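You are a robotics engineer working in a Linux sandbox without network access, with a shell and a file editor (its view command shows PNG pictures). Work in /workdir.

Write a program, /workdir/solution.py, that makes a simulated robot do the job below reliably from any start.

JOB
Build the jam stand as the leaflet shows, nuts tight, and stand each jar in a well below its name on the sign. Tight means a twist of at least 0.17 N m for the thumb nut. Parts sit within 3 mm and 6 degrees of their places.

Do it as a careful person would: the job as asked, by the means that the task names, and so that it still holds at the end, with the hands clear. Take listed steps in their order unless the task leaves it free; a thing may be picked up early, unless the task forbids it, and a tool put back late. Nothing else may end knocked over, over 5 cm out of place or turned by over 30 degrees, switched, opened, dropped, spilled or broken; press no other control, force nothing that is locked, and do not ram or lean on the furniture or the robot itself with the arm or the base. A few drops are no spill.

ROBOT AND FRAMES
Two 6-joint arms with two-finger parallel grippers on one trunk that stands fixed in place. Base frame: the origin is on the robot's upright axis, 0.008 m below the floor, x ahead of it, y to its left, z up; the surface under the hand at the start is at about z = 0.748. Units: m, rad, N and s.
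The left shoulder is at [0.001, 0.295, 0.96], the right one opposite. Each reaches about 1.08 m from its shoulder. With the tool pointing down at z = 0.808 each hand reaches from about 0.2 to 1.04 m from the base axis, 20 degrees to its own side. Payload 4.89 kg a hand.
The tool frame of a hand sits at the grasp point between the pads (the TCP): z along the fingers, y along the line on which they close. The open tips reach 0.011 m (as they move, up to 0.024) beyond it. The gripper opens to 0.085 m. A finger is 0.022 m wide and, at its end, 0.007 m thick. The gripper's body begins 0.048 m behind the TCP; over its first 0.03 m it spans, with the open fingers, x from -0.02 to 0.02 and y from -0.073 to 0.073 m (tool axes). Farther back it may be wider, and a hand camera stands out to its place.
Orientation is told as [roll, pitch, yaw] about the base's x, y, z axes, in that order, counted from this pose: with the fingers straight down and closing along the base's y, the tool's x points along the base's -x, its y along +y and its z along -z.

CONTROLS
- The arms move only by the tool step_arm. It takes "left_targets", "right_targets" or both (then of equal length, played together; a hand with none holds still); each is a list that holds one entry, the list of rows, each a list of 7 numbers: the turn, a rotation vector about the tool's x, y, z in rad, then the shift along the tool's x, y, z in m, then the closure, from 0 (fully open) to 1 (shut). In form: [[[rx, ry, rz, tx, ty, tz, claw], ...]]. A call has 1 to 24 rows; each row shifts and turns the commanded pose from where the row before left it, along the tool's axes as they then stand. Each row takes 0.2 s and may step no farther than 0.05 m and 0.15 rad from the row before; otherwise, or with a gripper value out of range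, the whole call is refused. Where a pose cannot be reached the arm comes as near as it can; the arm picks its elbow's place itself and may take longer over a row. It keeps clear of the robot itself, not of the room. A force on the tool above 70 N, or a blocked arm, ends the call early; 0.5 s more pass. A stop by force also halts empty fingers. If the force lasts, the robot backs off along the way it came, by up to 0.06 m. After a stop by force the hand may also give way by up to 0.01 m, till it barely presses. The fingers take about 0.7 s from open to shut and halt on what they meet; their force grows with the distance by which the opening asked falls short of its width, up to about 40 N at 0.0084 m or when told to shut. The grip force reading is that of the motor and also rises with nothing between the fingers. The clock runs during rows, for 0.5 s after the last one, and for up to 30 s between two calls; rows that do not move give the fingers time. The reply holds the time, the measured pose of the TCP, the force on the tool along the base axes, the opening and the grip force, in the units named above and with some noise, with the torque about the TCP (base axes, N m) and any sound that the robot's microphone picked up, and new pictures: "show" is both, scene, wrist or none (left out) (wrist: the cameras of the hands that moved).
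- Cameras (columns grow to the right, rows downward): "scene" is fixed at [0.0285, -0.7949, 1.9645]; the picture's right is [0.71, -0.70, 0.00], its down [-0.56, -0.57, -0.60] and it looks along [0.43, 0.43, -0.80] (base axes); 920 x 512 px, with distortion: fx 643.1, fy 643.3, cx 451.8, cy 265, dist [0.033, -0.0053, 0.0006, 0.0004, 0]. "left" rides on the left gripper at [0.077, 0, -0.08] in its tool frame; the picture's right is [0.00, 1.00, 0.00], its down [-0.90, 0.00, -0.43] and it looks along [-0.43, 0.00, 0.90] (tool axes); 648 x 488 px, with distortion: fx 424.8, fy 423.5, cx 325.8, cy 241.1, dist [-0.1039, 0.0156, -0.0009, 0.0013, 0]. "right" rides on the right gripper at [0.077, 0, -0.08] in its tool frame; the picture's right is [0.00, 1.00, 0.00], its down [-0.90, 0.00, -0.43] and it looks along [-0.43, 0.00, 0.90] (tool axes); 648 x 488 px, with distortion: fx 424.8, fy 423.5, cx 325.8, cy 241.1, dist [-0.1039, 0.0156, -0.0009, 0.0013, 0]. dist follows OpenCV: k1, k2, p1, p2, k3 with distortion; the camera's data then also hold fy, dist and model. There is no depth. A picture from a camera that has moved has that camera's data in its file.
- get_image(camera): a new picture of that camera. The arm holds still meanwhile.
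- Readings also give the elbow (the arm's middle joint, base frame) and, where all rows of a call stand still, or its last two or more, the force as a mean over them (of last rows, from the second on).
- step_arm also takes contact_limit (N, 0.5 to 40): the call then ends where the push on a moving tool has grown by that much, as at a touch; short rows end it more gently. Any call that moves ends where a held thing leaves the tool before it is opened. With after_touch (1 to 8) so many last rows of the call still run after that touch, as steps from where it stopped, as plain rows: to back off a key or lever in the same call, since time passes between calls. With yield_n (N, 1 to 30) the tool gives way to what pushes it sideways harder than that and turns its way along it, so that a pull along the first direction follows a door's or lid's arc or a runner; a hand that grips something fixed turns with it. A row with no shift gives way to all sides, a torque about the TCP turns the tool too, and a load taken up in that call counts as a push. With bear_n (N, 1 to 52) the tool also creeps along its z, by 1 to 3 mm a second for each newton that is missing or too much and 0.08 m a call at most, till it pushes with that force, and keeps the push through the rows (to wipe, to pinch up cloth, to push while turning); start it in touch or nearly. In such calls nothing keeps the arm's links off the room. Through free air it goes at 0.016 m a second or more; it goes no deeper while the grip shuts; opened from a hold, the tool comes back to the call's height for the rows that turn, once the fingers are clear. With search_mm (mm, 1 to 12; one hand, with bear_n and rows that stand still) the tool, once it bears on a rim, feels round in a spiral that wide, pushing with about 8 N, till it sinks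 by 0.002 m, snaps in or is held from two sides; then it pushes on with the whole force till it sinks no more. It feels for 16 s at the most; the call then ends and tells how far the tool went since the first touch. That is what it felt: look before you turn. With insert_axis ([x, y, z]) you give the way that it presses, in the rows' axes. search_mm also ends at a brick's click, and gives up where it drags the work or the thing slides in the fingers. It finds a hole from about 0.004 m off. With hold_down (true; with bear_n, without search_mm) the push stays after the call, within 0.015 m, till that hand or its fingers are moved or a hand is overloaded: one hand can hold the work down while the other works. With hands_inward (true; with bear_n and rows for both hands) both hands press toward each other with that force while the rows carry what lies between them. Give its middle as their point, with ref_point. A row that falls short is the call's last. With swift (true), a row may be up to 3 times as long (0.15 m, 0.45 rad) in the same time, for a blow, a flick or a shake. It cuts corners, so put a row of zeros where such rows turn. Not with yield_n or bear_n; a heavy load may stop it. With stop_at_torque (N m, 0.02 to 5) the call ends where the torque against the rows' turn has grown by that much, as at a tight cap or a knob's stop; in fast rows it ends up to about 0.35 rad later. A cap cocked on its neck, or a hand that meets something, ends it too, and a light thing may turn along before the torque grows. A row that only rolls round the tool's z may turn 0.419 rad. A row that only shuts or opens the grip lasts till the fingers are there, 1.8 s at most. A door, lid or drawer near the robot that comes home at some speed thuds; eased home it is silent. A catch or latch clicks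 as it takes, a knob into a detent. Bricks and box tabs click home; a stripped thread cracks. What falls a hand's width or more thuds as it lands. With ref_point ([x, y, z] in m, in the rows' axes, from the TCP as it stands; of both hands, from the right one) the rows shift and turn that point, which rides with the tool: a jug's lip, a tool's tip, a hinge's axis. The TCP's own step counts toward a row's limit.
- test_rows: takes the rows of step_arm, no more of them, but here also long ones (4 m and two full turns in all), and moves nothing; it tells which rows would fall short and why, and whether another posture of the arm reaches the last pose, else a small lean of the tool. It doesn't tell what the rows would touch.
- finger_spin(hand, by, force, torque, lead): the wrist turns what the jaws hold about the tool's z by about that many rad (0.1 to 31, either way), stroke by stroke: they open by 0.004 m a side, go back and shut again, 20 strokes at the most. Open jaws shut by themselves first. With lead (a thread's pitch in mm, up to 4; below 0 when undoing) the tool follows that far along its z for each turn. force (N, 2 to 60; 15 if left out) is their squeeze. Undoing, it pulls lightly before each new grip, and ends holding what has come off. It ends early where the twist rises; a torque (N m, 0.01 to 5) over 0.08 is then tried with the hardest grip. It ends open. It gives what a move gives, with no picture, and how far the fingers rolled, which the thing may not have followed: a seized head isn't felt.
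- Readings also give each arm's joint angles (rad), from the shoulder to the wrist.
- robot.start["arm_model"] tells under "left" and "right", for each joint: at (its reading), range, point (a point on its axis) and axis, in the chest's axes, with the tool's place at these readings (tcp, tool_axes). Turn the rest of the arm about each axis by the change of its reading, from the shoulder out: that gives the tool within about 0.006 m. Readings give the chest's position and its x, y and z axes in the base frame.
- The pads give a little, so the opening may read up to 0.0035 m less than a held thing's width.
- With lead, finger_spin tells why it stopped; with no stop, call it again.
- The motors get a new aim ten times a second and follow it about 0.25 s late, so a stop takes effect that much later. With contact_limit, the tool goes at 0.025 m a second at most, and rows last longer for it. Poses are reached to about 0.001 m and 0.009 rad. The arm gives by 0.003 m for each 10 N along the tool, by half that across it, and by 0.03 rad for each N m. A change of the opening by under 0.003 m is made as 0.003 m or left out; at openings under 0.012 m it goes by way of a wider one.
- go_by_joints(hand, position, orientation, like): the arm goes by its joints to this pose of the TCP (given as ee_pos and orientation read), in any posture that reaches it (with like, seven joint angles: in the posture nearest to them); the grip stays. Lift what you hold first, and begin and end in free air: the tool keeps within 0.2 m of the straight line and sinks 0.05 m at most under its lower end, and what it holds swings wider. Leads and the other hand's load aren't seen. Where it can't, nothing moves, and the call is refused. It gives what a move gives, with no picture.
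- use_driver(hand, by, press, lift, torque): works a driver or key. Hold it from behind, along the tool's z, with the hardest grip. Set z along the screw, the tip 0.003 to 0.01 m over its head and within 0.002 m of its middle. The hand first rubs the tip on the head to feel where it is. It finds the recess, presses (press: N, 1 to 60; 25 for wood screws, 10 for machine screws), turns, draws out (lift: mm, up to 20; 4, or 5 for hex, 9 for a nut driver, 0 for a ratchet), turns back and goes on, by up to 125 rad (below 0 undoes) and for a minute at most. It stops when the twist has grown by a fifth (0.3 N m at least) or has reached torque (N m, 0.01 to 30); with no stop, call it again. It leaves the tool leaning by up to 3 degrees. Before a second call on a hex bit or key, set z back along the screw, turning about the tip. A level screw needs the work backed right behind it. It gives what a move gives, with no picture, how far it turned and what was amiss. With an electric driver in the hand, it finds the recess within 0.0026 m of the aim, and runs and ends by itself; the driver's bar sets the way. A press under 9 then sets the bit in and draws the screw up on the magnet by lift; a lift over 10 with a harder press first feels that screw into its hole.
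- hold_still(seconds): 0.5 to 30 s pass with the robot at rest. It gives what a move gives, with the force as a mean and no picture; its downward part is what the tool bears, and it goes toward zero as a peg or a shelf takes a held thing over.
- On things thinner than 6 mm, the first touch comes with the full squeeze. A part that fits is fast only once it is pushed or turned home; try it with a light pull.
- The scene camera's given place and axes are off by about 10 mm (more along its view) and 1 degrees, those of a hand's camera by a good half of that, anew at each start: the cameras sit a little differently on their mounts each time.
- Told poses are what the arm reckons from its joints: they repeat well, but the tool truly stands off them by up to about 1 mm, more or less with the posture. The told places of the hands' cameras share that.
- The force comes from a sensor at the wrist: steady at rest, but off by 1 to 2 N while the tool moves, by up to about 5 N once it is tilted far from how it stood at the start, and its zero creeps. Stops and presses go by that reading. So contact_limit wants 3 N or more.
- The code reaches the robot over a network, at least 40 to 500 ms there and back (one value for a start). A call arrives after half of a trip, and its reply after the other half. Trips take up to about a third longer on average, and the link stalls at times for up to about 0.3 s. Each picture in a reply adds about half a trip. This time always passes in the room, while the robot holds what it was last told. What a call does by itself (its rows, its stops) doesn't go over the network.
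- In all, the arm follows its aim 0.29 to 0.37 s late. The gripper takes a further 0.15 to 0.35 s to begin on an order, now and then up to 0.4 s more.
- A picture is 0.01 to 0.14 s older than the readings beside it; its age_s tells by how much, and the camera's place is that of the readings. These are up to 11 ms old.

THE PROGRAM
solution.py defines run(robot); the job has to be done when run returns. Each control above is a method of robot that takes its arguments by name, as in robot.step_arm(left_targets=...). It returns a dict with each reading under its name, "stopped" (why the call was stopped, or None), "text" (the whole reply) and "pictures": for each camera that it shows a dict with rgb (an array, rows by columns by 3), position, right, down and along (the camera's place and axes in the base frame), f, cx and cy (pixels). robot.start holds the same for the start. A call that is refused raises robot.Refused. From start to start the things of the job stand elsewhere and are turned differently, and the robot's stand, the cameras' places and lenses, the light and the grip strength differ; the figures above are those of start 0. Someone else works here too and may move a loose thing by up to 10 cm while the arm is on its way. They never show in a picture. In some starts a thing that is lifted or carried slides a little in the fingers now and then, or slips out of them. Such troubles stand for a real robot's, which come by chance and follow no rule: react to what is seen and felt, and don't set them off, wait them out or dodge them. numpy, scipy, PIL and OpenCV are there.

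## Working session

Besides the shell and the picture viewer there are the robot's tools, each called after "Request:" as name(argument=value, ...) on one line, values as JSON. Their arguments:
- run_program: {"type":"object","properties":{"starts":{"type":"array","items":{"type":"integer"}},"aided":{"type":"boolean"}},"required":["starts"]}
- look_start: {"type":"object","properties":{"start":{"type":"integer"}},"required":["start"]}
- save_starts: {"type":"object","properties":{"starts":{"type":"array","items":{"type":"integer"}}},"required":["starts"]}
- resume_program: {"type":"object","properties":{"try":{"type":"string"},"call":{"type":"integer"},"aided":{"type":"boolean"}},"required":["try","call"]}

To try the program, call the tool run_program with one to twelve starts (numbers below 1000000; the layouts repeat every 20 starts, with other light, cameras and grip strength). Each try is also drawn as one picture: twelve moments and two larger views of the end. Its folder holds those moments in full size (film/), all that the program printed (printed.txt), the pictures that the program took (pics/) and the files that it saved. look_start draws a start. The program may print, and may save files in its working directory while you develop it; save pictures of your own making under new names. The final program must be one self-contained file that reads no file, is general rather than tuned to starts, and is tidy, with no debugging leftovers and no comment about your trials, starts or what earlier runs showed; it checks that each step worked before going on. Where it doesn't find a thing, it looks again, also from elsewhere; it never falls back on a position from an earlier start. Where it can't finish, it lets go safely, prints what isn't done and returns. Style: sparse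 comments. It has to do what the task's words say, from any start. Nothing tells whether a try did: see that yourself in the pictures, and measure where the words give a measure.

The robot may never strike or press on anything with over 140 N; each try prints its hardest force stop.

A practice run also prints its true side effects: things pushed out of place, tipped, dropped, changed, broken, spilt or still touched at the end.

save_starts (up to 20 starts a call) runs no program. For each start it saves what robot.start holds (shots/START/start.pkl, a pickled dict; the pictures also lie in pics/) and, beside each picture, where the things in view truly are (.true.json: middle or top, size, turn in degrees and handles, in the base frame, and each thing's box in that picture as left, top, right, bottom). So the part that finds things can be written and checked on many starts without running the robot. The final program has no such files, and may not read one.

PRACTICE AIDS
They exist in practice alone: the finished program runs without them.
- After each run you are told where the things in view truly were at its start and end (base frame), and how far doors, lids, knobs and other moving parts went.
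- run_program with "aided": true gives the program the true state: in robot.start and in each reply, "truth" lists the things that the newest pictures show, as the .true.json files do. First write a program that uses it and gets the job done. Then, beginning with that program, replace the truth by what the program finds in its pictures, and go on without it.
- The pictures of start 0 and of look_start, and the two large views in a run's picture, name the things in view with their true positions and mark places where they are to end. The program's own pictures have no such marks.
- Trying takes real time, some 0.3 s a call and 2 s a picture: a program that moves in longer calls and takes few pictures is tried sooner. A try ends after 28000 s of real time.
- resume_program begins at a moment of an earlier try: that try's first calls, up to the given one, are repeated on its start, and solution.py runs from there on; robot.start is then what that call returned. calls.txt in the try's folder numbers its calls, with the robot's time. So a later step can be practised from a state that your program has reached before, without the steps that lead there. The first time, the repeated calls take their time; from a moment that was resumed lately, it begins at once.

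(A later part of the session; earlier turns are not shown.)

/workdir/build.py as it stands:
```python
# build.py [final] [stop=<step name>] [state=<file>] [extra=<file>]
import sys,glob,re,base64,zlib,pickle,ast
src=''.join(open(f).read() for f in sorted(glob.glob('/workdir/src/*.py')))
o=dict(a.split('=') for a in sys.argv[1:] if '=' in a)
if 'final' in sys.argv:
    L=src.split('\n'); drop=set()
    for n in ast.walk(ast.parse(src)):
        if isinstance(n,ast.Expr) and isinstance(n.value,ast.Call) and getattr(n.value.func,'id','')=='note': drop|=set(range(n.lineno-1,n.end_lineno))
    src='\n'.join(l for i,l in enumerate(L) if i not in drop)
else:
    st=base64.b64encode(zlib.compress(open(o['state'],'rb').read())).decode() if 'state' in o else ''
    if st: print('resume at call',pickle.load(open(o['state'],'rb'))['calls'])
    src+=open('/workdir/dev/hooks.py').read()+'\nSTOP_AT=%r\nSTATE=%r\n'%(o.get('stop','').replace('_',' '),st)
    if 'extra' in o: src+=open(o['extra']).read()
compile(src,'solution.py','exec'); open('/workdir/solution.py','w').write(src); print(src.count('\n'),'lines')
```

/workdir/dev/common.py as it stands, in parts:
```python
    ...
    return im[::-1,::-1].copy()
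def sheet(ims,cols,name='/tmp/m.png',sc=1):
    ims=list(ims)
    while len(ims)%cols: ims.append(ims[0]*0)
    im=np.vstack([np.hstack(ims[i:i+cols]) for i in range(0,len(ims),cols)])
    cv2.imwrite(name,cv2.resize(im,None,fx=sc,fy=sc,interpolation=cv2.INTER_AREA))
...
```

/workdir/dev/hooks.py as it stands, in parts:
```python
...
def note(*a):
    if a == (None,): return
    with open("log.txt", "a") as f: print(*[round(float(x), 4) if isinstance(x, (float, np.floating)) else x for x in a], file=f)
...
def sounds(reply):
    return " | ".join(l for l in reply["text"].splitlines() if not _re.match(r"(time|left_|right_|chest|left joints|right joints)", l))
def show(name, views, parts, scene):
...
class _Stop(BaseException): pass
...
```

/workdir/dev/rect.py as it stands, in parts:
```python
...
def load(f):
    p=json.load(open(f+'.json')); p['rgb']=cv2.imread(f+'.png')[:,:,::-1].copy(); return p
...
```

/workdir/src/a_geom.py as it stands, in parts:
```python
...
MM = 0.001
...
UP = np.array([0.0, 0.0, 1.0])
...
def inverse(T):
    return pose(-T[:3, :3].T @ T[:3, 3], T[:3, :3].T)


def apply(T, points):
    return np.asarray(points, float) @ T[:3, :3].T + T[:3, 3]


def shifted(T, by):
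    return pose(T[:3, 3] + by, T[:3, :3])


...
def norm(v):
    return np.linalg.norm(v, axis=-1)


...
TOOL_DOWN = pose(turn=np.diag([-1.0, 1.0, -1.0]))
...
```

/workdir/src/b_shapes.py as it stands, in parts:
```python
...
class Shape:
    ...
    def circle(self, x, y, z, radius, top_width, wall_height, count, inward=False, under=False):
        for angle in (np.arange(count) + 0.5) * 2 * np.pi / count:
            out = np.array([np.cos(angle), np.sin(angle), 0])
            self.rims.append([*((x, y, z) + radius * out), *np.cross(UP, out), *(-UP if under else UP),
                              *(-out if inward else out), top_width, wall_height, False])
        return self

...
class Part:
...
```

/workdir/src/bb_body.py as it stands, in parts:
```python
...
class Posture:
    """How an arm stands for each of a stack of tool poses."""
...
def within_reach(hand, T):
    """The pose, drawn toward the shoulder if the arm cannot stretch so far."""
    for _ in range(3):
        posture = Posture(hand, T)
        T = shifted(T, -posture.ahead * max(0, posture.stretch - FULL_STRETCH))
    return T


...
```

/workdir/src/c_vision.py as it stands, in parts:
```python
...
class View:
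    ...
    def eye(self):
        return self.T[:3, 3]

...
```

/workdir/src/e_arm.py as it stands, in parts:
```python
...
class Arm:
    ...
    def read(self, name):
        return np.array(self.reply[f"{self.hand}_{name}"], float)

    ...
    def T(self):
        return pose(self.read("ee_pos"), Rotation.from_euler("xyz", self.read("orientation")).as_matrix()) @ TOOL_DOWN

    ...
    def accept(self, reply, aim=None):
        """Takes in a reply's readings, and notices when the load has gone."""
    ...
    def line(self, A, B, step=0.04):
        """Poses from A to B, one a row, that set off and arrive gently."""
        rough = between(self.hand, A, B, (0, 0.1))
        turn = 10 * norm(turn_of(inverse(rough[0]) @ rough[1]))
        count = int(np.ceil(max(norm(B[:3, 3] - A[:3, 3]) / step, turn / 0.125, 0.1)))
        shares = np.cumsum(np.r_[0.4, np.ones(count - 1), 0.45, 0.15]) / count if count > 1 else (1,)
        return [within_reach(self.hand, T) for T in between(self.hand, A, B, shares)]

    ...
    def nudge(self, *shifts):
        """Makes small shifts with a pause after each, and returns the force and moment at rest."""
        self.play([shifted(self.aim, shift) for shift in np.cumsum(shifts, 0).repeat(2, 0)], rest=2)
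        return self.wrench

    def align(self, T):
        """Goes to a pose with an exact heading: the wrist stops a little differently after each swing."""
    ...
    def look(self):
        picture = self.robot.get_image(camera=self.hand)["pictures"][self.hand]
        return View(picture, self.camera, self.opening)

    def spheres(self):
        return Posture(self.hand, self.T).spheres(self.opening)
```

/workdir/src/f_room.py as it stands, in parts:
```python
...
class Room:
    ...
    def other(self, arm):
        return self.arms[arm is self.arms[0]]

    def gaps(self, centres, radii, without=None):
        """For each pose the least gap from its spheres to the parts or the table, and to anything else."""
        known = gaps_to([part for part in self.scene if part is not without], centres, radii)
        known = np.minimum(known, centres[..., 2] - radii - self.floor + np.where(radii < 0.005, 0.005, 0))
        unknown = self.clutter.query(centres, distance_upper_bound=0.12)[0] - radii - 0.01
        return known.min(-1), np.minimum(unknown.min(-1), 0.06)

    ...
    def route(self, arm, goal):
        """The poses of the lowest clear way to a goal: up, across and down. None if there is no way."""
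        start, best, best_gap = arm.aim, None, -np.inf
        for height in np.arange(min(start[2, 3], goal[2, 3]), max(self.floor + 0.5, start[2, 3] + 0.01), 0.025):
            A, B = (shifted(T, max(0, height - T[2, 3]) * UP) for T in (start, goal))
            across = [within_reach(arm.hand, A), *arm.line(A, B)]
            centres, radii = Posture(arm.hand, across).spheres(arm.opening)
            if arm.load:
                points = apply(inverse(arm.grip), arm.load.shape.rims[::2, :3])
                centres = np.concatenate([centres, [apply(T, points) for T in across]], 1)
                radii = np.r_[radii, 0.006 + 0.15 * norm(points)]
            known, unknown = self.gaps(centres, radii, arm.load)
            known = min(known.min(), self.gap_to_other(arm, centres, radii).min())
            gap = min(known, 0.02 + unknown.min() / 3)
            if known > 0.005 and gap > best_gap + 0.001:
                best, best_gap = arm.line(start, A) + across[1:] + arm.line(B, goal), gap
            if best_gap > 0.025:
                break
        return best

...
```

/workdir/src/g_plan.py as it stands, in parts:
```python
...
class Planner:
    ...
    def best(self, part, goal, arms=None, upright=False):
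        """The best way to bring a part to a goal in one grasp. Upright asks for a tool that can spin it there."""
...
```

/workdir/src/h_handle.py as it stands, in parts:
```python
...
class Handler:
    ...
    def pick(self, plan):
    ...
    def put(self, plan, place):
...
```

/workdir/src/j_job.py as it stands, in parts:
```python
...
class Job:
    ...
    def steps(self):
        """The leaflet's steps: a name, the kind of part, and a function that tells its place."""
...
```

Request:
run_program(starts=[0,13,7,8])

```text
start 0: the program ran to its end; ended at 568 s after 272 calls; force stops 0; side effects: none; picture: runs/012_start0/film.png
truly, at the start (base frame, m): stand plinth middle [0.731, -0.108, 0.759], turned -80.0 degrees; stepped cheek middle [0.74, -0.422, 0.821], turned -123.0 degrees; stepped cheek middle [0.77, -0.377, 0.821], turned -123.0 degrees; cross rail middle [0.474, -0.068, 0.766], turned -91.0 degrees; jam sign middle [0.514, -0.068, 0.796], turned -91.0 degrees; jar shelf middle [0.702, 0.13, 0.755], turned -3.0 degrees; jar shelf middle [0.76, 0.363, 0.755], turned 106.0 degrees; gooseberry jar middle [0.479, -0.32, 0.772], turned 98.0 degrees; apricot jar middle [0.517, -0.57, 0.772], turned 154.0 degrees; strawberry jar middle [0.5, -0.399, 0.772], turned -168.0 degrees; blackberry jar middle [0.575, -0.343, 0.772], turned 24.0 degrees; blackberry jar middle [0.622, -0.581, 0.772], turned -113.0 degrees; strawberry jar middle [0.579, -0.421, 0.772], turned -55.0 degrees; apricot jar middle [0.858, -0.535, 0.772], turned 174.0 degrees; gooseberry jar middle [0.728, -0.569, 0.772], turned 174.0 degrees; thumb nut middle [0.505, 0.402, 0.756], turned 73.0 degrees
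truly, at the end (base frame, m): stand plinth middle [0.732, -0.107, 0.759], turned -80.0 degrees; stepped cheek middle [0.709, 0.021, 0.824], turned -80.0 degrees; stepped cheek middle [0.755, -0.235, 0.824], turned -80.0 degrees; cross rail middle [0.658, -0.12, 0.792], turned -80.0 degrees; jam sign middle [0.511, -0.068, 0.796], turned -91.0 degrees; jar shelf middle [0.678, -0.117, 0.813], turned -80.0 degrees; jar shelf middle [0.76, 0.363, 0.755], turned 106.0 degrees; gooseberry jar middle [0.479, -0.32, 0.772], turned 98.0 degrees; apricot jar middle [0.517, -0.57, 0.772], turned 154.0 degrees; strawberry jar middle [0.5, -0.399, 0.772], turned -168.0 degrees; blackberry jar middle [0.575, -0.343, 0.772], turned 24.0 degrees; blackberry jar middle [0.622, -0.581, 0.772], turned -113.0 degrees; strawberry jar middle [0.579, -0.421, 0.772], turned -55.0 degrees; apricot jar middle [0.858, -0.535, 0.772], turned 174.0 degrees; gooseberry jar middle [0.728, -0.569, 0.772], turned 174.0 degrees; thumb nut middle [0.505, 0.402, 0.756], turned 73.0 degrees

start 13: the program ran to its end; ended at 461 s after 213 calls; force stops 0; side effects: none; picture: runs/012_start13/film.png
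truly, at the start (base frame, m): stand plinth middle [0.701, -0.023, 0.756], turned -91.0 degrees; stepped cheek middle [0.706, -0.299, 0.818], turned -77.0 degrees; stepped cheek middle [0.694, -0.246, 0.818], turned -77.0 degrees; cross rail middle [0.489, -0.09, 0.764], turned -86.0 degrees; jam sign middle [0.529, -0.087, 0.793], turned -86.0 degrees; jar shelf middle [0.599, 0.203, 0.753], turned 6.0 degrees; jar shelf middle [0.608, 0.295, 0.753], turned 0.0 degrees; gooseberry jar middle [0.448, -0.277, 0.77], turned -96.0 degrees; apricot jar middle [0.439, -0.191, 0.77], turned 173.0 degrees; strawberry jar middle [0.508, -0.368, 0.77], turned 87.0 degrees; blackberry jar middle [0.612, -0.41, 0.77], turned -8.0 degrees; blackberry jar middle [0.589, -0.523, 0.77], turned -169.0 degrees; strawberry jar middle [0.719, -0.512, 0.77], turned 84.0 degrees; apricot jar middle [0.686, -0.373, 0.77], turned -1.0 degrees; gooseberry jar middle [0.852, -0.384, 0.77], turned -30.0 degrees; thumb nut middle [0.634, 0.436, 0.754], turned 96.0 degrees
truly, at the end (base frame, m): stand plinth middle [0.701, -0.023, 0.756], turned -91.0 degrees; stepped cheek middle [0.698, -0.153, 0.821], turned -91.0 degrees; stepped cheek middle [0.704, 0.106, 0.821], turned -91.0 degrees; cross rail middle [0.625, -0.023, 0.79], turned -91.0 degrees; jam sign middle [0.529, -0.087, 0.793], turned -86.0 degrees; jar shelf middle [0.599, 0.203, 0.753], turned 6.0 degrees; jar shelf middle [0.646, -0.021, 0.811], turned -91.0 degrees; gooseberry jar middle [0.448, -0.277, 0.77], turned -96.0 degrees; apricot jar middle [0.439, -0.191, 0.77], turned 173.0 degrees; strawberry jar middle [0.508, -0.368, 0.77], turned 87.0 degrees; blackberry jar middle [0.612, -0.41, 0.77], turned -8.0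 degrees; strawberry jar middle [0.719, -0.512, 0.77], turned 84.0 degrees; apricot jar middle [0.686, -0.373, 0.77], turned -1.0 degrees; gooseberry jar middle [0.852, -0.384, 0.77], turned -30.0 degrees; thumb nut middle [0.634, 0.436, 0.754], turned 96.0 degrees; thumb nut middle [0.431, 0.467, 0.754], turned -116.0 degrees

start 7: the program ran to its end; ended at 455 s after 222 calls; force stops 0; side effects: none; picture: runs/012_start7/film.png
truly, at the start (base frame, m): stand plinth middle [0.745, -0.078, 0.751], turned -99.0 degrees; stepped cheek middle [0.804, -0.354, 0.813], turned -96.0 degrees; stepped cheek middle [0.81, -0.301, 0.813], turned -96.0 degrees; cross rail middle [0.52, -0.066, 0.758], turned -91.0 degrees; jam sign middle [0.56, -0.067, 0.788], turned -91.0 degrees; jar shelf middle [0.729, 0.151, 0.747], turned -4.0 degrees; jar shelf middle [0.643, 0.241, 0.747], turned -2.0 degrees; gooseberry jar middle [0.535, -0.297, 0.764], turned -29.0 degrees; apricot jar middle [0.448, -0.313, 0.764], turned -170.0 degrees; strawberry jar middle [0.504, -0.422, 0.764], turned -137.0 degrees; blackberry jar middle [0.854, -0.482, 0.764], turned -128.0 degrees; blackberry jar middle [0.455, -0.17, 0.764], turned 143.0 degrees; strawberry jar middle [0.667, -0.571, 0.764], turned -129.0 degrees; apricot jar middle [0.664, -0.31, 0.764], turned -121.0 degrees; gooseberry jar middle [0.612, -0.399, 0.764], turned 139.0 degrees; thumb nut middle [0.57, 0.354, 0.748], turned 0.0 degrees
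truly, at the end (base frame, m): stand plinth middle [0.745, -0.078, 0.751], turned -99.0 degrees; stepped cheek middle [0.764, 0.05, 0.816], turned -99.0 degrees; stepped cheek middle [0.726, -0.207, 0.816], turned -98.0 degrees; cross rail middle [0.67, -0.066, 0.784], turned -99.0 degrees; jam sign middle [0.558, -0.066, 0.788], turned -91.0 degrees; jar shelf middle [0.727, 0.142, 0.747], turned -11.0 degrees; jar shelf middle [0.643, 0.241, 0.747], turned -2.0 degrees; gooseberry jar middle [0.535, -0.297, 0.764], turned -29.0 degrees; apricot jar middle [0.448, -0.313, 0.764], turned -170.0 degrees; strawberry jar middle [0.504, -0.422, 0.764], turned -137.0 degrees; blackberry jar middle [0.854, -0.482, 0.764], turned -128.0 degrees; blackberry jar middle [0.455, -0.17, 0.764], turned 143.0 degrees; strawberry jar middle [0.667, -0.571, 0.764], turned -129.0 degrees; apricot jar middle [0.664, -0.31, 0.764], turned -121.0 degrees; gooseberry jar middle [0.612, -0.399, 0.764], turned 139.0 degrees; thumb nut middle [0.57, 0.354, 0.748], turned 0.0 degrees
{self.hand}_targets": [rows]}, **options), batch[-1]):
       ~~~~~~~~~~~^^^^^^^^^^^^^^^^^^^^^^^^^^^^^^^^^^^^^^^^^^^^^^^^^^^^^^^^^^^^^^^^^^^^^^^^^^^^^^^
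  File "solution.py", line 886, in accept
    raise Lost(part, "slipped out of the fingers")
<run_path>.Lost: the shelf slipped out of the fingers

start 8: the program ran to its end; ended at 429 s after 210 calls; force stops 0; side effects: none; picture: runs/012_start8/film.png
truly, at the start (base frame, m): stand plinth middle [0.736, 0.155, 0.755], turned -80.0 degrees; stepped cheek middle [0.807, -0.1, 0.817], turned -80.0 degrees; stepped cheek middle [0.798, -0.047, 0.817], turned -80.0 degrees; cross rail middle [0.52, 0.13, 0.762], turned -82.0 degrees; jam sign middle [0.559, 0.135, 0.792], turned -82.0 degrees; jar shelf middle [0.637, 0.38, 0.751], turned 8.0 degrees; jar shelf middle [0.654, 0.467, 0.751], turned 7.0 degrees; gooseberry jar middle [0.646, -0.189, 0.768], turned 2.0 degrees; apricot jar middle [0.978, -0.088, 0.768], turned -32.0 degrees; strawberry jar middle [0.586, -0.236, 0.768], turned -158.0 degrees; blackberry jar middle [0.662, -0.066, 0.768], turned 15.0 degrees; blackberry jar middle [0.582, -0.08, 0.768], turned -53.0 degrees; strawberry jar middle [0.953, -0.243, 0.768], turned -56.0 degrees; apricot jar middle [0.804, -0.225, 0.768], turned -82.0 degrees; gooseberry jar middle [0.773, -0.317, 0.768], turned 35.0 degrees; thumb nut middle [0.527, 0.665, 0.752], turned -176.0 degrees
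truly, at the end (base frame, m): stand plinth middle [0.736, 0.155, 0.755], turned -80.0 degrees; stepped cheek middle [0.759, 0.027, 0.82], turned -80.0 degrees; stepped cheek middle [0.714, 0.283, 0.82], turned -80.0 degrees; cross rail middle [0.661, 0.142, 0.788], turned -80.0 degrees; jam sign middle [0.559, 0.135, 0.792], turned -82.0 degrees; jar shelf middle [0.682, 0.147, 0.809], turned -80.0 degrees; jar shelf middle [0.654, 0.467, 0.751], turned 7.0 degrees; gooseberry jar middle [0.646, -0.189, 0.768], turned 2.0 degrees; apricot jar middle [0.978, -0.088, 0.768], turned -32.0 degrees; strawberry jar middle [0.586, -0.236, 0.768], turned -158.0 degrees; blackberry jar middle [0.662, -0.066, 0.768], turned 15.0 degrees; blackberry jar middle [0.582, -0.08, 0.768], turned -53.0 degrees; strawberry jar middle [0.953, -0.243, 0.768], turned -56.0 degrees; apricot jar middle [0.804, -0.225, 0.768], turned -82.0 degrees; thumb nut middle [0.527, 0.665, 0.752], turned -176.0 degrees; thumb nut middle [0.611, 0.649, 0.752], turned 159.0 degrees
```

```bash
cd /workdir; for s in 0 13 7 8; do echo "#### $s"; grep -v "find\|survey\|     \.\|closed\|lifted\|^--\|  sign" runs/012_start$s/log.txt | cut -c1-150 | awk '/held at/{printf "%s ",$3; next}{print}'; done; tail -3 runs/012_start7/trace.txt | cut -c1-300
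```

```text
#### 0
  label 2.5131
== left cheek right cost 0.1 tilt 0 t 127.1
pick cheek right evidence 0.97 [ 0.67 -0.14 -0.15]
  gauge 3 slid [-0.3   0.44 -5.88] [ 0.08 -0.03  0.04] stand [-0.13 -0.57] ev [0.56 0.96] 0.86
  align 0 0.4012
  miss [-0.04  0.28 16.82]
  placed [-0.02  0.18  0.25 -0.1 ] [ 0.07 -0.02  0.    0.01] ev 0.97
== right cheek right cost 0.1 tilt 0 t 191.2
pick cheek right evidence 0.94 [ 1.03 -0.57 -0.02]
  gauge 3 slid [-0.86  0.16  0.44] [-0.17 -0.04 -0.13] stand [-0.42  0.16] ev [0.95] 0.92
  align 1 -0.6984
  miss [-0.36  0.74 17.35]
14.1 15.2 15.1 12.4 6.3 6.5 6.3 6.1 6.3 6.1 6.2 6.1 5.8 5.9 5.5 5.7 5.9 6.1 6.2 6.0 5.8 5.6 5.6 5.1 5.2 5.1 5.2 5.2 5.0 5.0 4.8 4.7 4.5 4.4 4.5 4.5   gauge 3 slid [ 0.7  -0.2  -4.18] [-0.05 -0.54  0.07] stand [0.22 0.15] ev [0.58 0.97] 0.91
  align 2 1.4139
  miss [-0.29 -0.02 17.02]
  placed [ 0.11  0.41  0.09 -0.07] [ 0.02  0.05  0.   -0.01] ev 0.94
== rail left cost 15.7 tilt 0 t 347.8
pick rail left evidence 0.91 [-0.09  2.48  0.09]
  gauge 3 slid [0.78 0.29 0.65] [ 0.11 -0.14 -0.13] stand [0.37 0.35] ev [0.87] 0.79
  align 4 1.2018
  miss [ 0.56  0.4  32.45]
14.8 14.7 14.5 14.3   placed [ 0.48  0.19  0.16 -0.05] [ 0.5  -0.17  0.    0.  ] ev 0.99
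== lower shelf left cost 0.2 tilt 0 t 483.8
pick shelf left evidence 1.00 [-0.37 -0.19  0.29]
  gauge 3 slid [ 0.01  0.43 -0.92] [0.16 0.28 0.  ] stand [-0.18  0.39] ev [0.94] 0.91
  align 3 1.3911
  miss [ 0.32 -0.06 26.69]
  placed [ 0.06  0.28  0.46 -0.08] [ 0.01 -0.03  0.    0.02] ev 0.99
#### 13
  label 2.5114
== left cheek right cost 0.1 tilt 0 t 132.9
pick cheek right evidence 1.00 [0.19 0.13 0.05]
  gauge 3 slid [-0.28  0.08  0.13] [-0.21  0.09 -0.05] stand [-0.21 -0.18] ev [0.96] 0.95
  align 0 -0.7251
  miss [ 0.18  0.2  17.43]
  placed [0.13 0.05 0.12 0.03] [-0.18 -0.26  0.    0.03] ev 0.96
== right cheek right cost 0.0 tilt 0 t 200.1
pick cheek right evidence 0.96 [ 0.36  0.37 -0.18]
  gauge 3 slid [-0.16 -0.11 -0.14] [-0.14 -0.1  -0.14] stand [-0.05  0.58] ev [0.94] 0.87
  align 7 0.2457
  miss [-0.41 -0.04 17.13]
  placed [ 0.32  0.3   0.2  -0.01] [ 0.03 -0.14  0.    0.01] ev 0.96
== rail left cost 17.2 tilt 8 t 234.5
pick rail left evidence 0.90 [ 0.3   1.08 -0.11]
  gauge 3 slid [1.23 0.3  1.7 ] [-0.18 -0.12 -0.06] stand [ 0.53 -0.18] ev [0.93] 0.83
  align 1 -1.0557
  miss [ 0.02 -0.45 31.85]
  placed [ 0.24 -0.56  0.16 -0.05] [ 0.12 -0.58  0.    0.19] ev 0.99
== lower shelf left cost 0.4 tilt 0 t 369.1
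pick shelf left evidence 1.00 [-0.39 -0.06  0.44]
  gauge 3 slid [ 0.3   0.41 -0.17] [ 0.    0.05 -0.13] stand [-0.14  0.4 ] ev [0.91] 0.86
  align 3 -1.6713
  miss [-0.27 -0.27 27.11]
  placed [-0.04  0.73  0.37  0.1 ] [-0.04  0.13  0.   -0.  ] ev 0.98
#### 7
  label 2.8382
== left cheek right cost 0.1 tilt 0 t 127.8
pick cheek right evidence 1.00 [0.04 0.7  0.14]
  gauge 3 slid [ 0.51 -0.44 -0.09] [-0.19  0.01 -0.08] stand [-0.03  0.13] ev [0.92] 0.93
  align 1 0.404
  miss [-0.2  -0.11 17.02]
  placed [-0.14  0.17  0.06 -0.04] [-0.29  0.1   0.    0.05] ev 0.96
== right cheek right cost 0.0 tilt 0 t 192.6
pick cheek right evidence 1.00 [ 0.27  0.7  -0.09]
  gauge 3 slid [-0.19 -0.62  0.42] [-0.29  0.   -0.15] stand [ 0.01 -0.03] ev [0.92] 0.88
  align 3 -0.5193
  miss [-0.49 -0.53 17.62]
  placed [0.07 0.15 0.1  0.08] [ 0.03 -0.01  0.    0.01] ev 0.96
== rail left cost 18.0 tilt 16 t 225.7
pick rail left evidence 1.00 [ 0.32 -1.53  0.18]
  gauge 3 slid [-1.92 -0.04  1.48] [-0.03  0.08  0.02] stand [0.42 0.2 ] ev [0.96] 0.87
  align 6 2.0281
  miss [-0.01 -0.03 32.04]
24.0 18.5 17.4 12.4 12.2 14.0 13.9 13.9 13.8 14.1   gauge 3 slid [ 0.36  0.33 -0.34] [ 0.18 -0.68 -0.12] stand [ 0.14 -0.03] ev [0.94] 0.87
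  align 3 -0.2572
  miss [ 0.35  0.44 33.03]
16.2 12.8 12.9 8.7 8.5   placed [0.17 0.14 0.07 0.08] [ 0.02 -0.13  0.    0.04] ev 1.00
== lower shelf left cost 0.5 tilt 0 t 429.3
pick shelf left evidence 1.00 [ 0.24 -0.13  0.23]
Traceback (most recent call last):
  File "solution.py", line 1506, in run
    _run(robot)
    ~~~~^^^^^^^
  File "solution.py", line 1440, in run
    job.install(*step)
    ~~~~~~~~~~~^^^^^^^
  File "solution.py", line 1429, in install
    self.handler.put(plan, place)
    ~~~~~~~~~~~~~~~~^^^^^^^^^^^^^
  File "solution.py", line 1328, in put
    room.travel(arm, shifted(place() @ plan.put @ arm.grip, hover))
    ~~~~~~~~~~~^^^^^^^^^^^^^^^^^^^^^^^^^^^^^^^^^^^^^^^^^^^^^^^^^^^^
  File "solution.py", line 1014, in travel
    if arm.fly(poses) or norm(arm.T[:3, 3] - poses[-1][:3, 3]) > 0.015:
       ~~~~~~~^^^^^^^
  File "solution.py", line 903, in fly
    stopped = self.play(poses, **options)
  File "solution.py", line 897, in play
    if self.accept(self.robot.step_arm(**{f"{self.hand}_targets": [rows]}, **options), batch[-1]):
       ~~~~~~~~~~~^^^^^^^^^^^^^^^^^^^^^^^^^^^^^^^^^^^^^^^^^^^^^^^^^^^^^^^^^^^^^^^^^^^^^^^^^^^^^^^
  File "solution.py", line 886, in accept
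    raise Lost(part, "slipped out of the fingers")
<run_path>.Lost: the shelf slipped out of the fingers

#### 8
  label 2.538
== left cheek left cost 0.2 tilt 0 t 126.4
pick cheek left evidence 0.98 [-0.11  0.15  0.26]
  gauge 3 slid [ 1.44 -0.07  0.43] [ 0.   -0.19  0.08] stand [ 1.2  -0.01] ev [0.88] 0.86
  align 2 0.7478
  miss [ 0.17  0.48 17.42]
  placed [ 0.12  0.24  0.35 -0.02] [-0.09 -0.41  0.    0.01] ev 0.98
== right cheek right cost 0.0 tilt 0 t 158.8
pick cheek right evidence 1.00 [ 0.89 -0.6   0.14]
  gauge 3 slid [-0.95 -1.09  0.33] [-0.34 -0.03 -0.12] stand [-1.22 -0.45] ev [0.92] 1.00
  align 3 -1.1202
  miss [ 0.28  0.18 18.06]
  placed [0.02 0.34 0.23 0.07] [0.25 0.03 0.   0.05] ev 0.99
== rail right cost 16.8 tilt 8 t 264.5
pick rail right evidence 1.00 [ 1.58  0.84 -0.09]
  gauge 3 slid [-0.29  0.25  1.59] [ 0.07  0.05 -0.  ] stand [0.17 0.14] ev [0.86] 0.92
  align 0 0.154
  miss [ 0.07  0.14 31.87]
  placed [-0.22  0.37  0.06  0.07] [ 0.35  0.17  0.   -0.09] ev 1.00
== lower shelf left cost 0.8 tilt 0 t 299.4
pick shelf left evidence 0.98 [ 0.41 -0.37  0.34]
  gauge 3 slid [-0.16  0.94  0.91] [0.1  0.08 0.2 ] stand [0.04 0.74] ev [0.89] 0.79
  align 1 0.8723
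  miss [-0.68  0.18 28.27]
  placed [0.15 0.8  0.36 0.07] [-0.39 -0.42  0.   -0.02] ev 0.96
220 step_arm left 449.2 {'left_targets': 2} [0.7286, 0.1502, 0.7629] [-0.002, -0.002, -0.067] [0.5, -0.6, 0.4] [0.0, -0.08, -0.01] 0.0581 
221 step_arm left 452.1 {'left_targets': 10, 'contact_limit': 15} [0.7286, 0.1499, 0.7882] [-0.002, 0.0, -0.067] [0.7, -0.7, -1.5] [0.07, 0.08, 0.01] 0.0581 
222 step_arm left 455.3 {'left_targets': 24} [0.7268, 0.1403, 1.0888] [0.0, -0.003, -0.143] [0.2, -0.9, -0.3] [0.06, 0.03, 0.0] 0.0384 heard: thud | stopped in row 12 (left hand): the held thing left the tool; the commanded pose is now the measured one
```

```bash
cd /workdir && awk '/== right cheek/{f=1} f&&/     \./{print; n++} n>=16{exit}' runs/012_start0/log.txt | tr -s ' '; echo; awk '/== rail/{f=1} /== lower/{f=0} f&&/     \.|held|gauge/{print}' runs/012_start7/log.txt | tr -s ' ' | cut -c1-80 | awk '/held/{printf " H"; next}{printf "\n%s",$0}'
```

```text
 . [-0.31 1.03 15.85] [-0.55 -0.41 0.5 ] [ 0.05 -0.08 0.01]
 . [ 0.17 0.3 14.1 ] [-0.07 -1.71 1.4 ] [ 0.1 -0.12 -0.04]
 . [-0.22 1.38 15.16] [-1.46 -0.96 3.2 ] [ 0.23 -0.18 0.02]
 . [-0.34 1.1 15.06] [-1.4 -0.05 3.6 ] [-0.02 -0.12 -0. ]
 . [-0.27 0.01 13.72] [-0.57 -0.51 0.4 ] [ 0.01 -0.08 -0. ]
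 . [-0.27 0.2 12.42] [-0.61 -0.19 0.5 ] [-0.01 -0.1 -0. ]
 . [-0.05 -0.24 12.72] [-0.38 -1.15 0.3 ] [ 0.15 -0.07 0.01]
 . [ 0.23 -0.39 10.82] [ 0.07 -0.93 0.4 ] [ 0.15 -0. 0.01]
 . [ 0.41 -0.53 9.72] [-0.23 -0.87 -0.1 ] [ 0.13 -0.05 0.03]
 . [ 0.33 -0.41 7.72] [-0.27 -0.56 -0.1 ] [ 0.07 -0.04 0.01]
 . [ 0.35 -0.31 6.52] [-0.29 -0.66 0.8 ] [ 0.08 -0.03 0.02]
 . [ 0.33 -0.26 6.26] [-2.49 -0.47 4.5 ] [ 0.07 -0.11 0.01]
 . [0.44 0.18 6.46] [-3.03 -0.67 4.8 ] [ 0.01 -0.16 -0.03]
 . [0.51 0.25 6.31] [-1.41 -0.66 3.9 ] [ 0.08 -0.14 -0.01]
 . [-0.01 -0.93 6.11] [-1.37 -0.46 4.3 ] [ 0.17 -0.19 -0.05]
 . [ 0.18 -1.01 6.26] [-3.07 0.25 4.4 ] [ 0.1 -0.14 -0.07]


 gauge 3 slid [-1.92 -0.04 1.48] [-0.03 0.08 0.02] stand [0.42 0.2 ] ev [0.96] 0
 . [ 0.19 -0. 30.84] [ 0.02 -0.1 -0.1 ] [ 0.02 0.02 -0.01]
 . [ 0.11 -0.12 29.04] [0.38 0.16 0.3 ] [-0.01 0.02 0.02]
 . [-0.02 0.07 27.64] [-0.2 0.68 0.3 ] [-0.08 -0.04 0.04]
 . [-0.1 -0.05 25.94] [-0.57 0.42 0.2 ] [-0.07 -0.08 0.02]
 . [ 0.12 -0.22 24.04] [-0.24 0.27 0.8 ] [-0.06 -0.1 0. ] H
 . [ 0.51 0.55 24.74] [-0.4 -0.06 0.4 ] [ 0.02 -0.06 0.02]
 . [ 0.38 0.73 22.74] [-0.09 -0.72 0.7 ] [ 0.1 -0.04 0. ]
 . [ 0.4 0.52 21.32] [0.07 0.21 0.6 ] [-0.01 -0.05 0.01]
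 . [ 0.35 0.93 19.14] [0.2 0.03 0.7 ] [-0.01 -0. 0.03]
 . [ 0.47 1.03 18.52] [-0.3 -0.05 1.7 ] [-0. -0.18 0. ] H
 . [ 1.16 0.54 18.53] [-0.4 -0.06 0.8 ] [-0. -0.06 0.01]
 . [ 1.42 0.84 17.39] [-1.32 0. 3. ] [-0.02 -0.32 -0.01] H
 . [-0.29 0.54 16.54] [-0.74 0.19 0.3 ] [-0.03 -0.13 0.02]
 . [-0.21 0.54 15.52] [-0.41 0.04 0.3 ] [-0.01 -0.1 0.02]
 . [-0.13 0.65 13.32] [-0.02 0.1 0.5 ] [-0.02 -0.03 0.01]
 . [-0.54 0.73 12.36] [ 0.31 -0.05 1.8 ] [0.02 0.08 0. ] H
 . [ 0.02 1.2 12.25] [-0.32 -0.55 1.3 ] [-0.01 0.08 -0.04] H
 . [-0.98 1.07 14. ] [-0.4 -0.67 3.9 ] [ 0. -0.29 -0.06] H
 . [ 0.87 0.77 13.91] [-0.66 -0.3 3.7 ] [-0.01 -0.06 -0.03] H
 . [-1.89 0.36 13.92] [ 0.3 -0.66 3.6 ] [-0. -0.04 -0.04] H
 . [ 1.63 0.52 13.84] [-0.96 -0.35 3.7 ] [-0.07 -0.02 0.02] H
 . [-2.8 1.01 14.12] [-0. 0. 3.1] [ 0.01 -0.05 -0.02] H
 gauge 3 slid [ 0.36 0.33 -0.34] [ 0.18 -0.68 -0.12] stand [ 0.14 -0.03] ev [0.9
 . [ 0.35 0.44 30.93] [0.28 0.14 0.53] [-0.02 0.02 0.01]
 . [ 0.32 0.63 30.13] [0.18 0.13 0.03] [0. 0.02 0.01]
 . [ 0.37 0.34 27.83] [ 0.51 -0.02 0.23] [ 0. 0.06 -0.02]
 . [ 0.43 0.55 26.93] [-0.4 -0.06 0.03] [ 0.03 -0.05 -0.01]
 . [ 0.22 0.62 24.73] [-0.08 -0.11 0.03] [0.02 0.01 0. ]
 . [ 0.35 0.44 23.63] [-0.1 -0.02 0.13] [ 0.01 -0. -0.01]
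 . [ 0.24 0.52 21.43] [ 0.25 0.34 -0.17] [-0.03 0.06 0. ]
 . [ 0.22 0.62 20.13] [ 0.07 0.21 -0.47] [-0.02 0.03 0.01]
 . [ 0.22 0.62 18.33] [0.01 0.61 0.13] [-0.1 -0.01 0.03]
 . [ 0.51 0.58 17.41] [0.1 0.02 0.93] [-0.01 -0.11 0. ]
 . [ 0.52 0.55 16.18] [-0.02 0.1 2.53] [-0.02 -0.24 0.02] H
 . [ 1.38 -0.32 15.33] [ 0.25 0.34 -0.17] [-0.06 0.01 0.01]
 . [ 1.36 -0.22 14.03] [ 0.31 -0.05 -0.17] [-0. 0.04 -0.02]
 . [ 1.73 -0.12 12.78] [-0.71 -0.01 2.13] [-0.03 -0.24 0. ] H
 . [ 2.39 0.45 12.9 ] [-0.89 -0.14 1.13] [-0.01 -0.22 -0.01] H
 . [ 0.69 0.19 12.63] [ 0.2 0.03 -0.47] [0. 0.07 0. ]
 . [ 0.79 0.2 10.63] [ 0.17 0.23 -0.17] [-0. 0.04 -0.02]
 . [0.68 0.14 9.85] [-0.02 0.1 0.93] [ 0.01 0.11 -0.01]
 . [0.32 0.13 8.69] [0.28 0.14 1.93] [-0. 0.36 -0.02] H
 . [1.64 0.01 8.48] [-0.26 0.37 2.03] [-0.11 0.25 0. ] H
 . [-0.08 0.01 7.73] [ 0.22 0.54 -0.67] [-0.06 0.06 0.01]
 . [-0.07 -0.09 6.63] [ 0.12 0.52 -0.57] [-0.08 0.04 0.02]
 . [0.02 0.02 4.63] [ 0.25 0.34 -0.07] [-0.04 0.06 0.01]
 . [-0.24 0.33 2.71] [-0.02 0.1 -0.47] [-0.02 0.04 -0.01]
 . [0.18 0.19 1.71] [-0.24 0.27 -0.47] [-0.04 0.01 0.01]
 . [-0.22 0.43 0.04] [0.25 0.34 1.03] [-0.02 0.19 0.01]
```

```bash
cd /workdir && cat >> dev/common.py <<'E'
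def load_state(path):
    state=pickle.load(open(path,'rb'))
    fake=dict(position=np.zeros(3), right=np.eye(3)[0], down=np.eye(3)[1], along=np.eye(3)[2])
    class R: start=dict(state["arms"][0][2], pictures=dict(left=fake, right=fake)); Refused=KeyError
    job=Job(R); r=job.room
    r.table, r.floor, r.clutter, job.jams = state["table"], state["floor"], KDTree(state["clutter"].astype(float)), state["jams"]
    r.stand = {k: Part(*p) for k, p in state["stand"].items()}; r.loose = [Part(*p) for p in state["loose"]]; r.racks = [Part(*p) for p in state["racks"]]
    for a, (cam, claw, reply) in zip(r.arms, state["arms"]): vars(a.camera).update(cam); a.claw, a.aim = claw; a.reply = reply
    return job
def put_arm(a,T,opening=0.085):
    a.reply=dict(a.reply); a.aim=T; a.reply[a.hand+'_ee_pos']=T[:3,3]; a.reply[a.hand+'_orientation']=Rotation.from_matrix((T@TOOL_DOWN)[:3,:3]).as_euler('xyz'); a.reply[a.hand+'_opening']=opening
E
cat > /tmp/t.py <<'E'
exec(open('/workdir/dev/common.py').read())
job=load_state('runs/012_start7/state_lower_shelf.pkl'); r=job.room
c=r.clutter.data; print(len(c),c[:-1].min(0),c.max(0))
name,kind,place=job.steps()[3]
plan=min(job.planner.best(p,place()) for p in r.loose if p.kind==kind); arm=plan.arm
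put_arm(r.other(arm),r.other(arm).home); put_arm(arm,shifted(plan.part.T@plan.pick@plan.grip,0.025*UP),0.058); arm.load,arm.grip=plan.part,plan.grip
goal=shifted(place()@plan.put@plan.grip,0.05*UP); start=arm.T
for height in np.arange(0.85,1.2,0.05):
    A, B = (shifted(T, max(0, height - T[2, 3]) * UP) for T in (start, goal))
    across = [within_reach(arm.hand, A), *arm.line(A, B)]
    centres, radii = Posture(arm.hand, across).spheres(arm.opening)
    g0=[g.min() for g in r.gaps(centres, radii, arm.load)]
    points = apply(inverse(arm.grip), arm.load.shape.rims[::2, :3])
    g1=[g.min() for g in r.gaps(np.array([apply(T, points) for T in across]), 0.006 + 0.15 * norm(points), arm.load)]
    print(round(height,2),np.array(g0+g1)/MM)
im=np.zeros((500,700,3),np.uint8)
for p in c[np.argsort(c[:,2])]: cv2.circle(im,(int(350-p[1]*400),int(600-p[0]*400)),3,(0,int(np.clip((p[2]-0.7)*800,0,255)),200),-1)
for p in r.scene:
    for q in apply(p.T,p.shape.rims[:,:3]): cv2.circle(im,(int(350-q[1]*400),int(600-q[0]*400)),1,(255,255,255),-1)
cv2.imwrite('/tmp/m.png',im)
E
python /tmp/t.py
```

```text
9133 [ 0.89 -0.78  0.74] [1.25 0.62 1.  ]
0.85 [  3.34  60.   -30.2   -7.2 ]
0.9 [ 33.19  60.   -29.24  -7.3 ]
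0.95 [60.   60.   15.17 -6.95]
1.0 [60.  60.  60.  -7.3]
1.05 [60.   60.   60.    3.83]
1.1 [60.   60.   60.   44.78]
1.15 [60. 60. 60. 60.]
```

View /tmp/m.png

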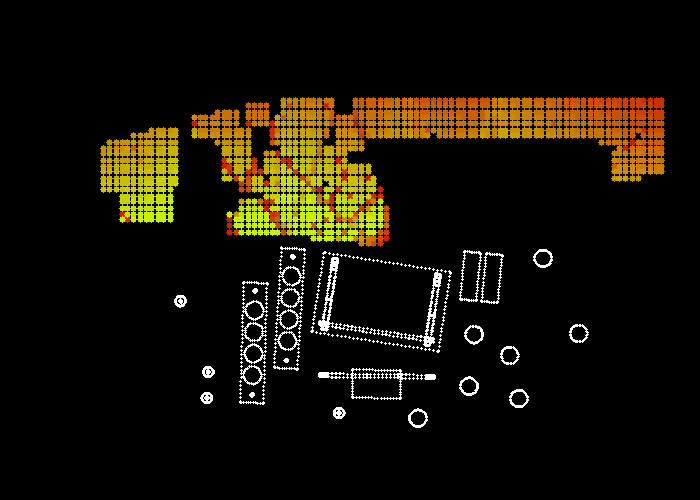

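```bash
cd /workdir && python - <<'E'
s=open('/workdir/src/f_room.py').read()
s=s.replace("gap = min(known, 0.02 + unknown.min() / 3)","gap = min(known, 0.028 + (unknown.min() - min(unknown[0], unknown[-1], 0.024)) / 3)")
open('/workdir/src/f_room.py','w').write(s)
E
cat > /tmp/x.py <<'E'

def _lower(self, arm, goal, touch):
    load=arm.load; helper=self.room.other(arm)
    arm.align(shifted(goal, 0.016*UP) @ arm.grip)
    zero = np.mean([arm.nudge((*0.6 * (goal - load.T)[:2, 3], -0.0018)) for _ in range(3)], 0)
    def probe():
        for _ in range(12):
            f=arm.nudge(-0.0013*UP)-zero
            if f[2]>2.5: break
        note("   probe",(inverse(goal) @ load.T)[:3, 3] / MM, f[:3]@goal[:3,:3], sounds(arm.reply))
    top=arm.aim
    for dx,dy in ((2.5,0),(1.6,0),(0.8,0),(-0.8,0),(-1.6,0),(0,1.6),(0,-1.6),(0,0)):
        arm.nudge((top-arm.aim)[2,3]*UP); note("   up",arm.wrench-zero)
        arm.nudge((top-arm.aim)[:3,3]+goal[:3,:3]@np.array([dx,dy,0])*MM)
        probe()
    arm.load=None
    for i in range(8):
        arm.accept(arm.robot.finger_spin(hand=arm.hand, by=6.3 if i<2 else 31, force=15, torque=0.3, lead=1))
        note("  spin", (inverse(goal)@arm.T @ inverse(arm.grip))[:3, 3] / MM, arm.reply["time"], arm.opening, sounds(arm.reply))
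        show("spin",[arm.look(),helper.look()],[],[])
        if arm.reply["stopped"]: break
    raise _Stop()
Handler.lower=_lower
E
python build.py state=runs/012_start13/state_lower_left_nut.pkl extra=/tmp/x.py; tail -2 runs/012_start13/calls.txt | cut -c1-200
```

```text
resume at call 213
1535 lines
212 460.2 s get_image
213 460.6 s get_image
```

Request:
resume_program(try="012_start13", call=213)

```text
start 13: the program ran to its end; ended at 765 s after 74 calls; force stops 0; side effects: none; picture: runs/013_start13/film.png
truly, at the start (base frame, m): stand plinth middle [0.701, -0.023, 0.756], turned -91.0 degrees; stepped cheek middle [0.706, -0.299, 0.818], turned -77.0 degrees; stepped cheek middle [0.694, -0.246, 0.818], turned -77.0 degrees; cross rail middle [0.489, -0.09, 0.764], turned -86.0 degrees; jam sign middle [0.529, -0.087, 0.793], turned -86.0 degrees; jar shelf middle [0.599, 0.203, 0.753], turned 6.0 degrees; jar shelf middle [0.608, 0.295, 0.753], turned 0.0 degrees; gooseberry jar middle [0.448, -0.277, 0.77], turned -96.0 degrees; apricot jar middle [0.439, -0.191, 0.77], turned 173.0 degrees; strawberry jar middle [0.508, -0.368, 0.77], turned 87.0 degrees; blackberry jar middle [0.612, -0.41, 0.77], turned -8.0 degrees; blackberry jar middle [0.589, -0.523, 0.77], turned -169.0 degrees; strawberry jar middle [0.719, -0.512, 0.77], turned 84.0 degrees; apricot jar middle [0.686, -0.373, 0.77], turned -1.0 degrees; gooseberry jar middle [0.852, -0.384, 0.77], turned -30.0 degrees; thumb nut middle [0.634, 0.436, 0.754], turned 96.0 degrees
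truly, at the end (base frame, m): stand plinth middle [0.701, -0.023, 0.756], turned -91.0 degrees; stepped cheek middle [0.698, -0.153, 0.821], turned -91.0 degrees; stepped cheek middle [0.704, 0.107, 0.821], turned -92.0 degrees; cross rail middle [0.625, -0.021, 0.79], turned -91.0 degrees; jam sign middle [0.529, -0.087, 0.793], turned -86.0 degrees; jar shelf middle [0.599, 0.203, 0.753], turned 6.0 degrees; jar shelf middle [0.646, -0.022, 0.811], turned -91.0 degrees; apricot jar middle [0.439, -0.191, 0.77], turned 173.0 degrees; strawberry jar middle [0.508, -0.368, 0.77], turned 87.0 degrees; blackberry jar middle [0.612, -0.41, 0.77], turned -8.0 degrees; blackberry jar middle [0.589, -0.523, 0.77], turned -169.0 degrees; strawberry jar middle [0.719, -0.512, 0.77], turned 84.0 degrees; apricot jar middle [0.686, -0.373, 0.77], turned -1.0 degrees; gooseberry jar middle [0.852, -0.384, 0.77], turned -30.0 degrees; thumb nut middle [0.649, 0.108, 0.826], turned 25.0 degrees; thumb nut middle [0.431, 0.467, 0.754], turned -116.0 degrees
```

```bash
cd /workdir; cat runs/013_start13/log.txt | cut -c1-260; ls runs/013_start13/*.jpg
```

```text
-- lower left nut call 213 cpu 1
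== lower left nut left cost 5.0 tilt 0 t 459.9
pick nut left evidence 0.93 [ 0.17  0.11 -0.01]
  closed 0.0244 [ 0.5   0.3   0.1  -0.02  0.12 -0.03] 40.6
  lifted None 0.0244 [ 0.1   0.2  -1.6  -0.03  0.03 -0.05]
  gauge 3 slid [-0.48  0.1   1.17] [ 0.01 -0.25  0.02] stand [-0.02 -0.05] ev [0.45 0.46 0.46 0.09 0.07 0.01] 0.90
  align 4 1.4351
   up [ 0.   -0.23 -0.07  0.04 -0.01 -0.  ]
   probe [ 2.37 -0.49  8.95] [-1.07 -0.24  3.03] 
   up [-0.5  -0.23  0.03  0.04 -0.07 -0.  ]
   probe [2.05 0.25 8.75] [-0.76 -0.26  3.23] 
   up [-0.3   0.07  0.23  0.01 -0.04 -0.  ]
   probe [ 0.93 -0.13  6.75] [-1.45 -0.04  4.63] 
   up [-0.8   0.37 -2.37  0.03 -0.05 -0.  ]
   probe [-0.24  0.14  6.65] [-1.02  0.29  4.83] 
   up [ 0.5   0.27 -2.77 -0.04 -0.   -0.  ]
   probe [-0.57 -0.16  6.75] [2.1  1.72 3.83] 
   up [ 0.1   0.07  0.43 -0.01  0.02 -0.01]
   probe [0.17 1.37 8.75] [-0.31 -0.02  3.13] 
   up [-0.3   0.17  0.23 -0.02 -0.04  0.01]
   probe [-0.48 -1.42  8.75] [-0.47 -0.17  3.13] 
   up [ 0.1  -0.03  0.23  0.01  0.03  0.01]
   probe [ 0.05 -0.02  6.75] [-0.31 -0.02  5.33] 
  spin [-0.18 -0.15  5.95] 613.9 0.0372 fingers rolled: 6.301 | strokes: 4
  spin [0.41 0.7  5.45] 645.5 0.0372 fingers rolled: 6.301 | strokes: 4
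  spin [-0.91  0.03  3.87] 713.8 0.0364 fingers rolled: 18.326 | strokes: 7
  spin [-0.37  0.82  3.55] 764.0 0.0364 fingers rolled: 7.069 | strokes: 5 | stopped: the twist at the wrist rose to the torque asked for
runs/013_start13/v0227_nut.jpg
runs/013_start13/v0278_spin.jpg
runs/013_start13/v0281_spin.jpg
runs/013_start13/v0284_spin.jpg
runs/013_start13/v0287_spin.jpg
```

```bash
cd /workdir && python -c "
import cv2,numpy as np
a=cv2.imread('runs/013_start13/v0227_nut.jpg');b=cv2.imread('runs/013_start13/v0287_spin.jpg');c=cv2.imread('runs/013_start13/v0278_spin.jpg')
cv2.imwrite('/tmp/m.png',np.vstack([a,np.hstack([b,c[:,648:]])]))"
```

```text
(no output)
```

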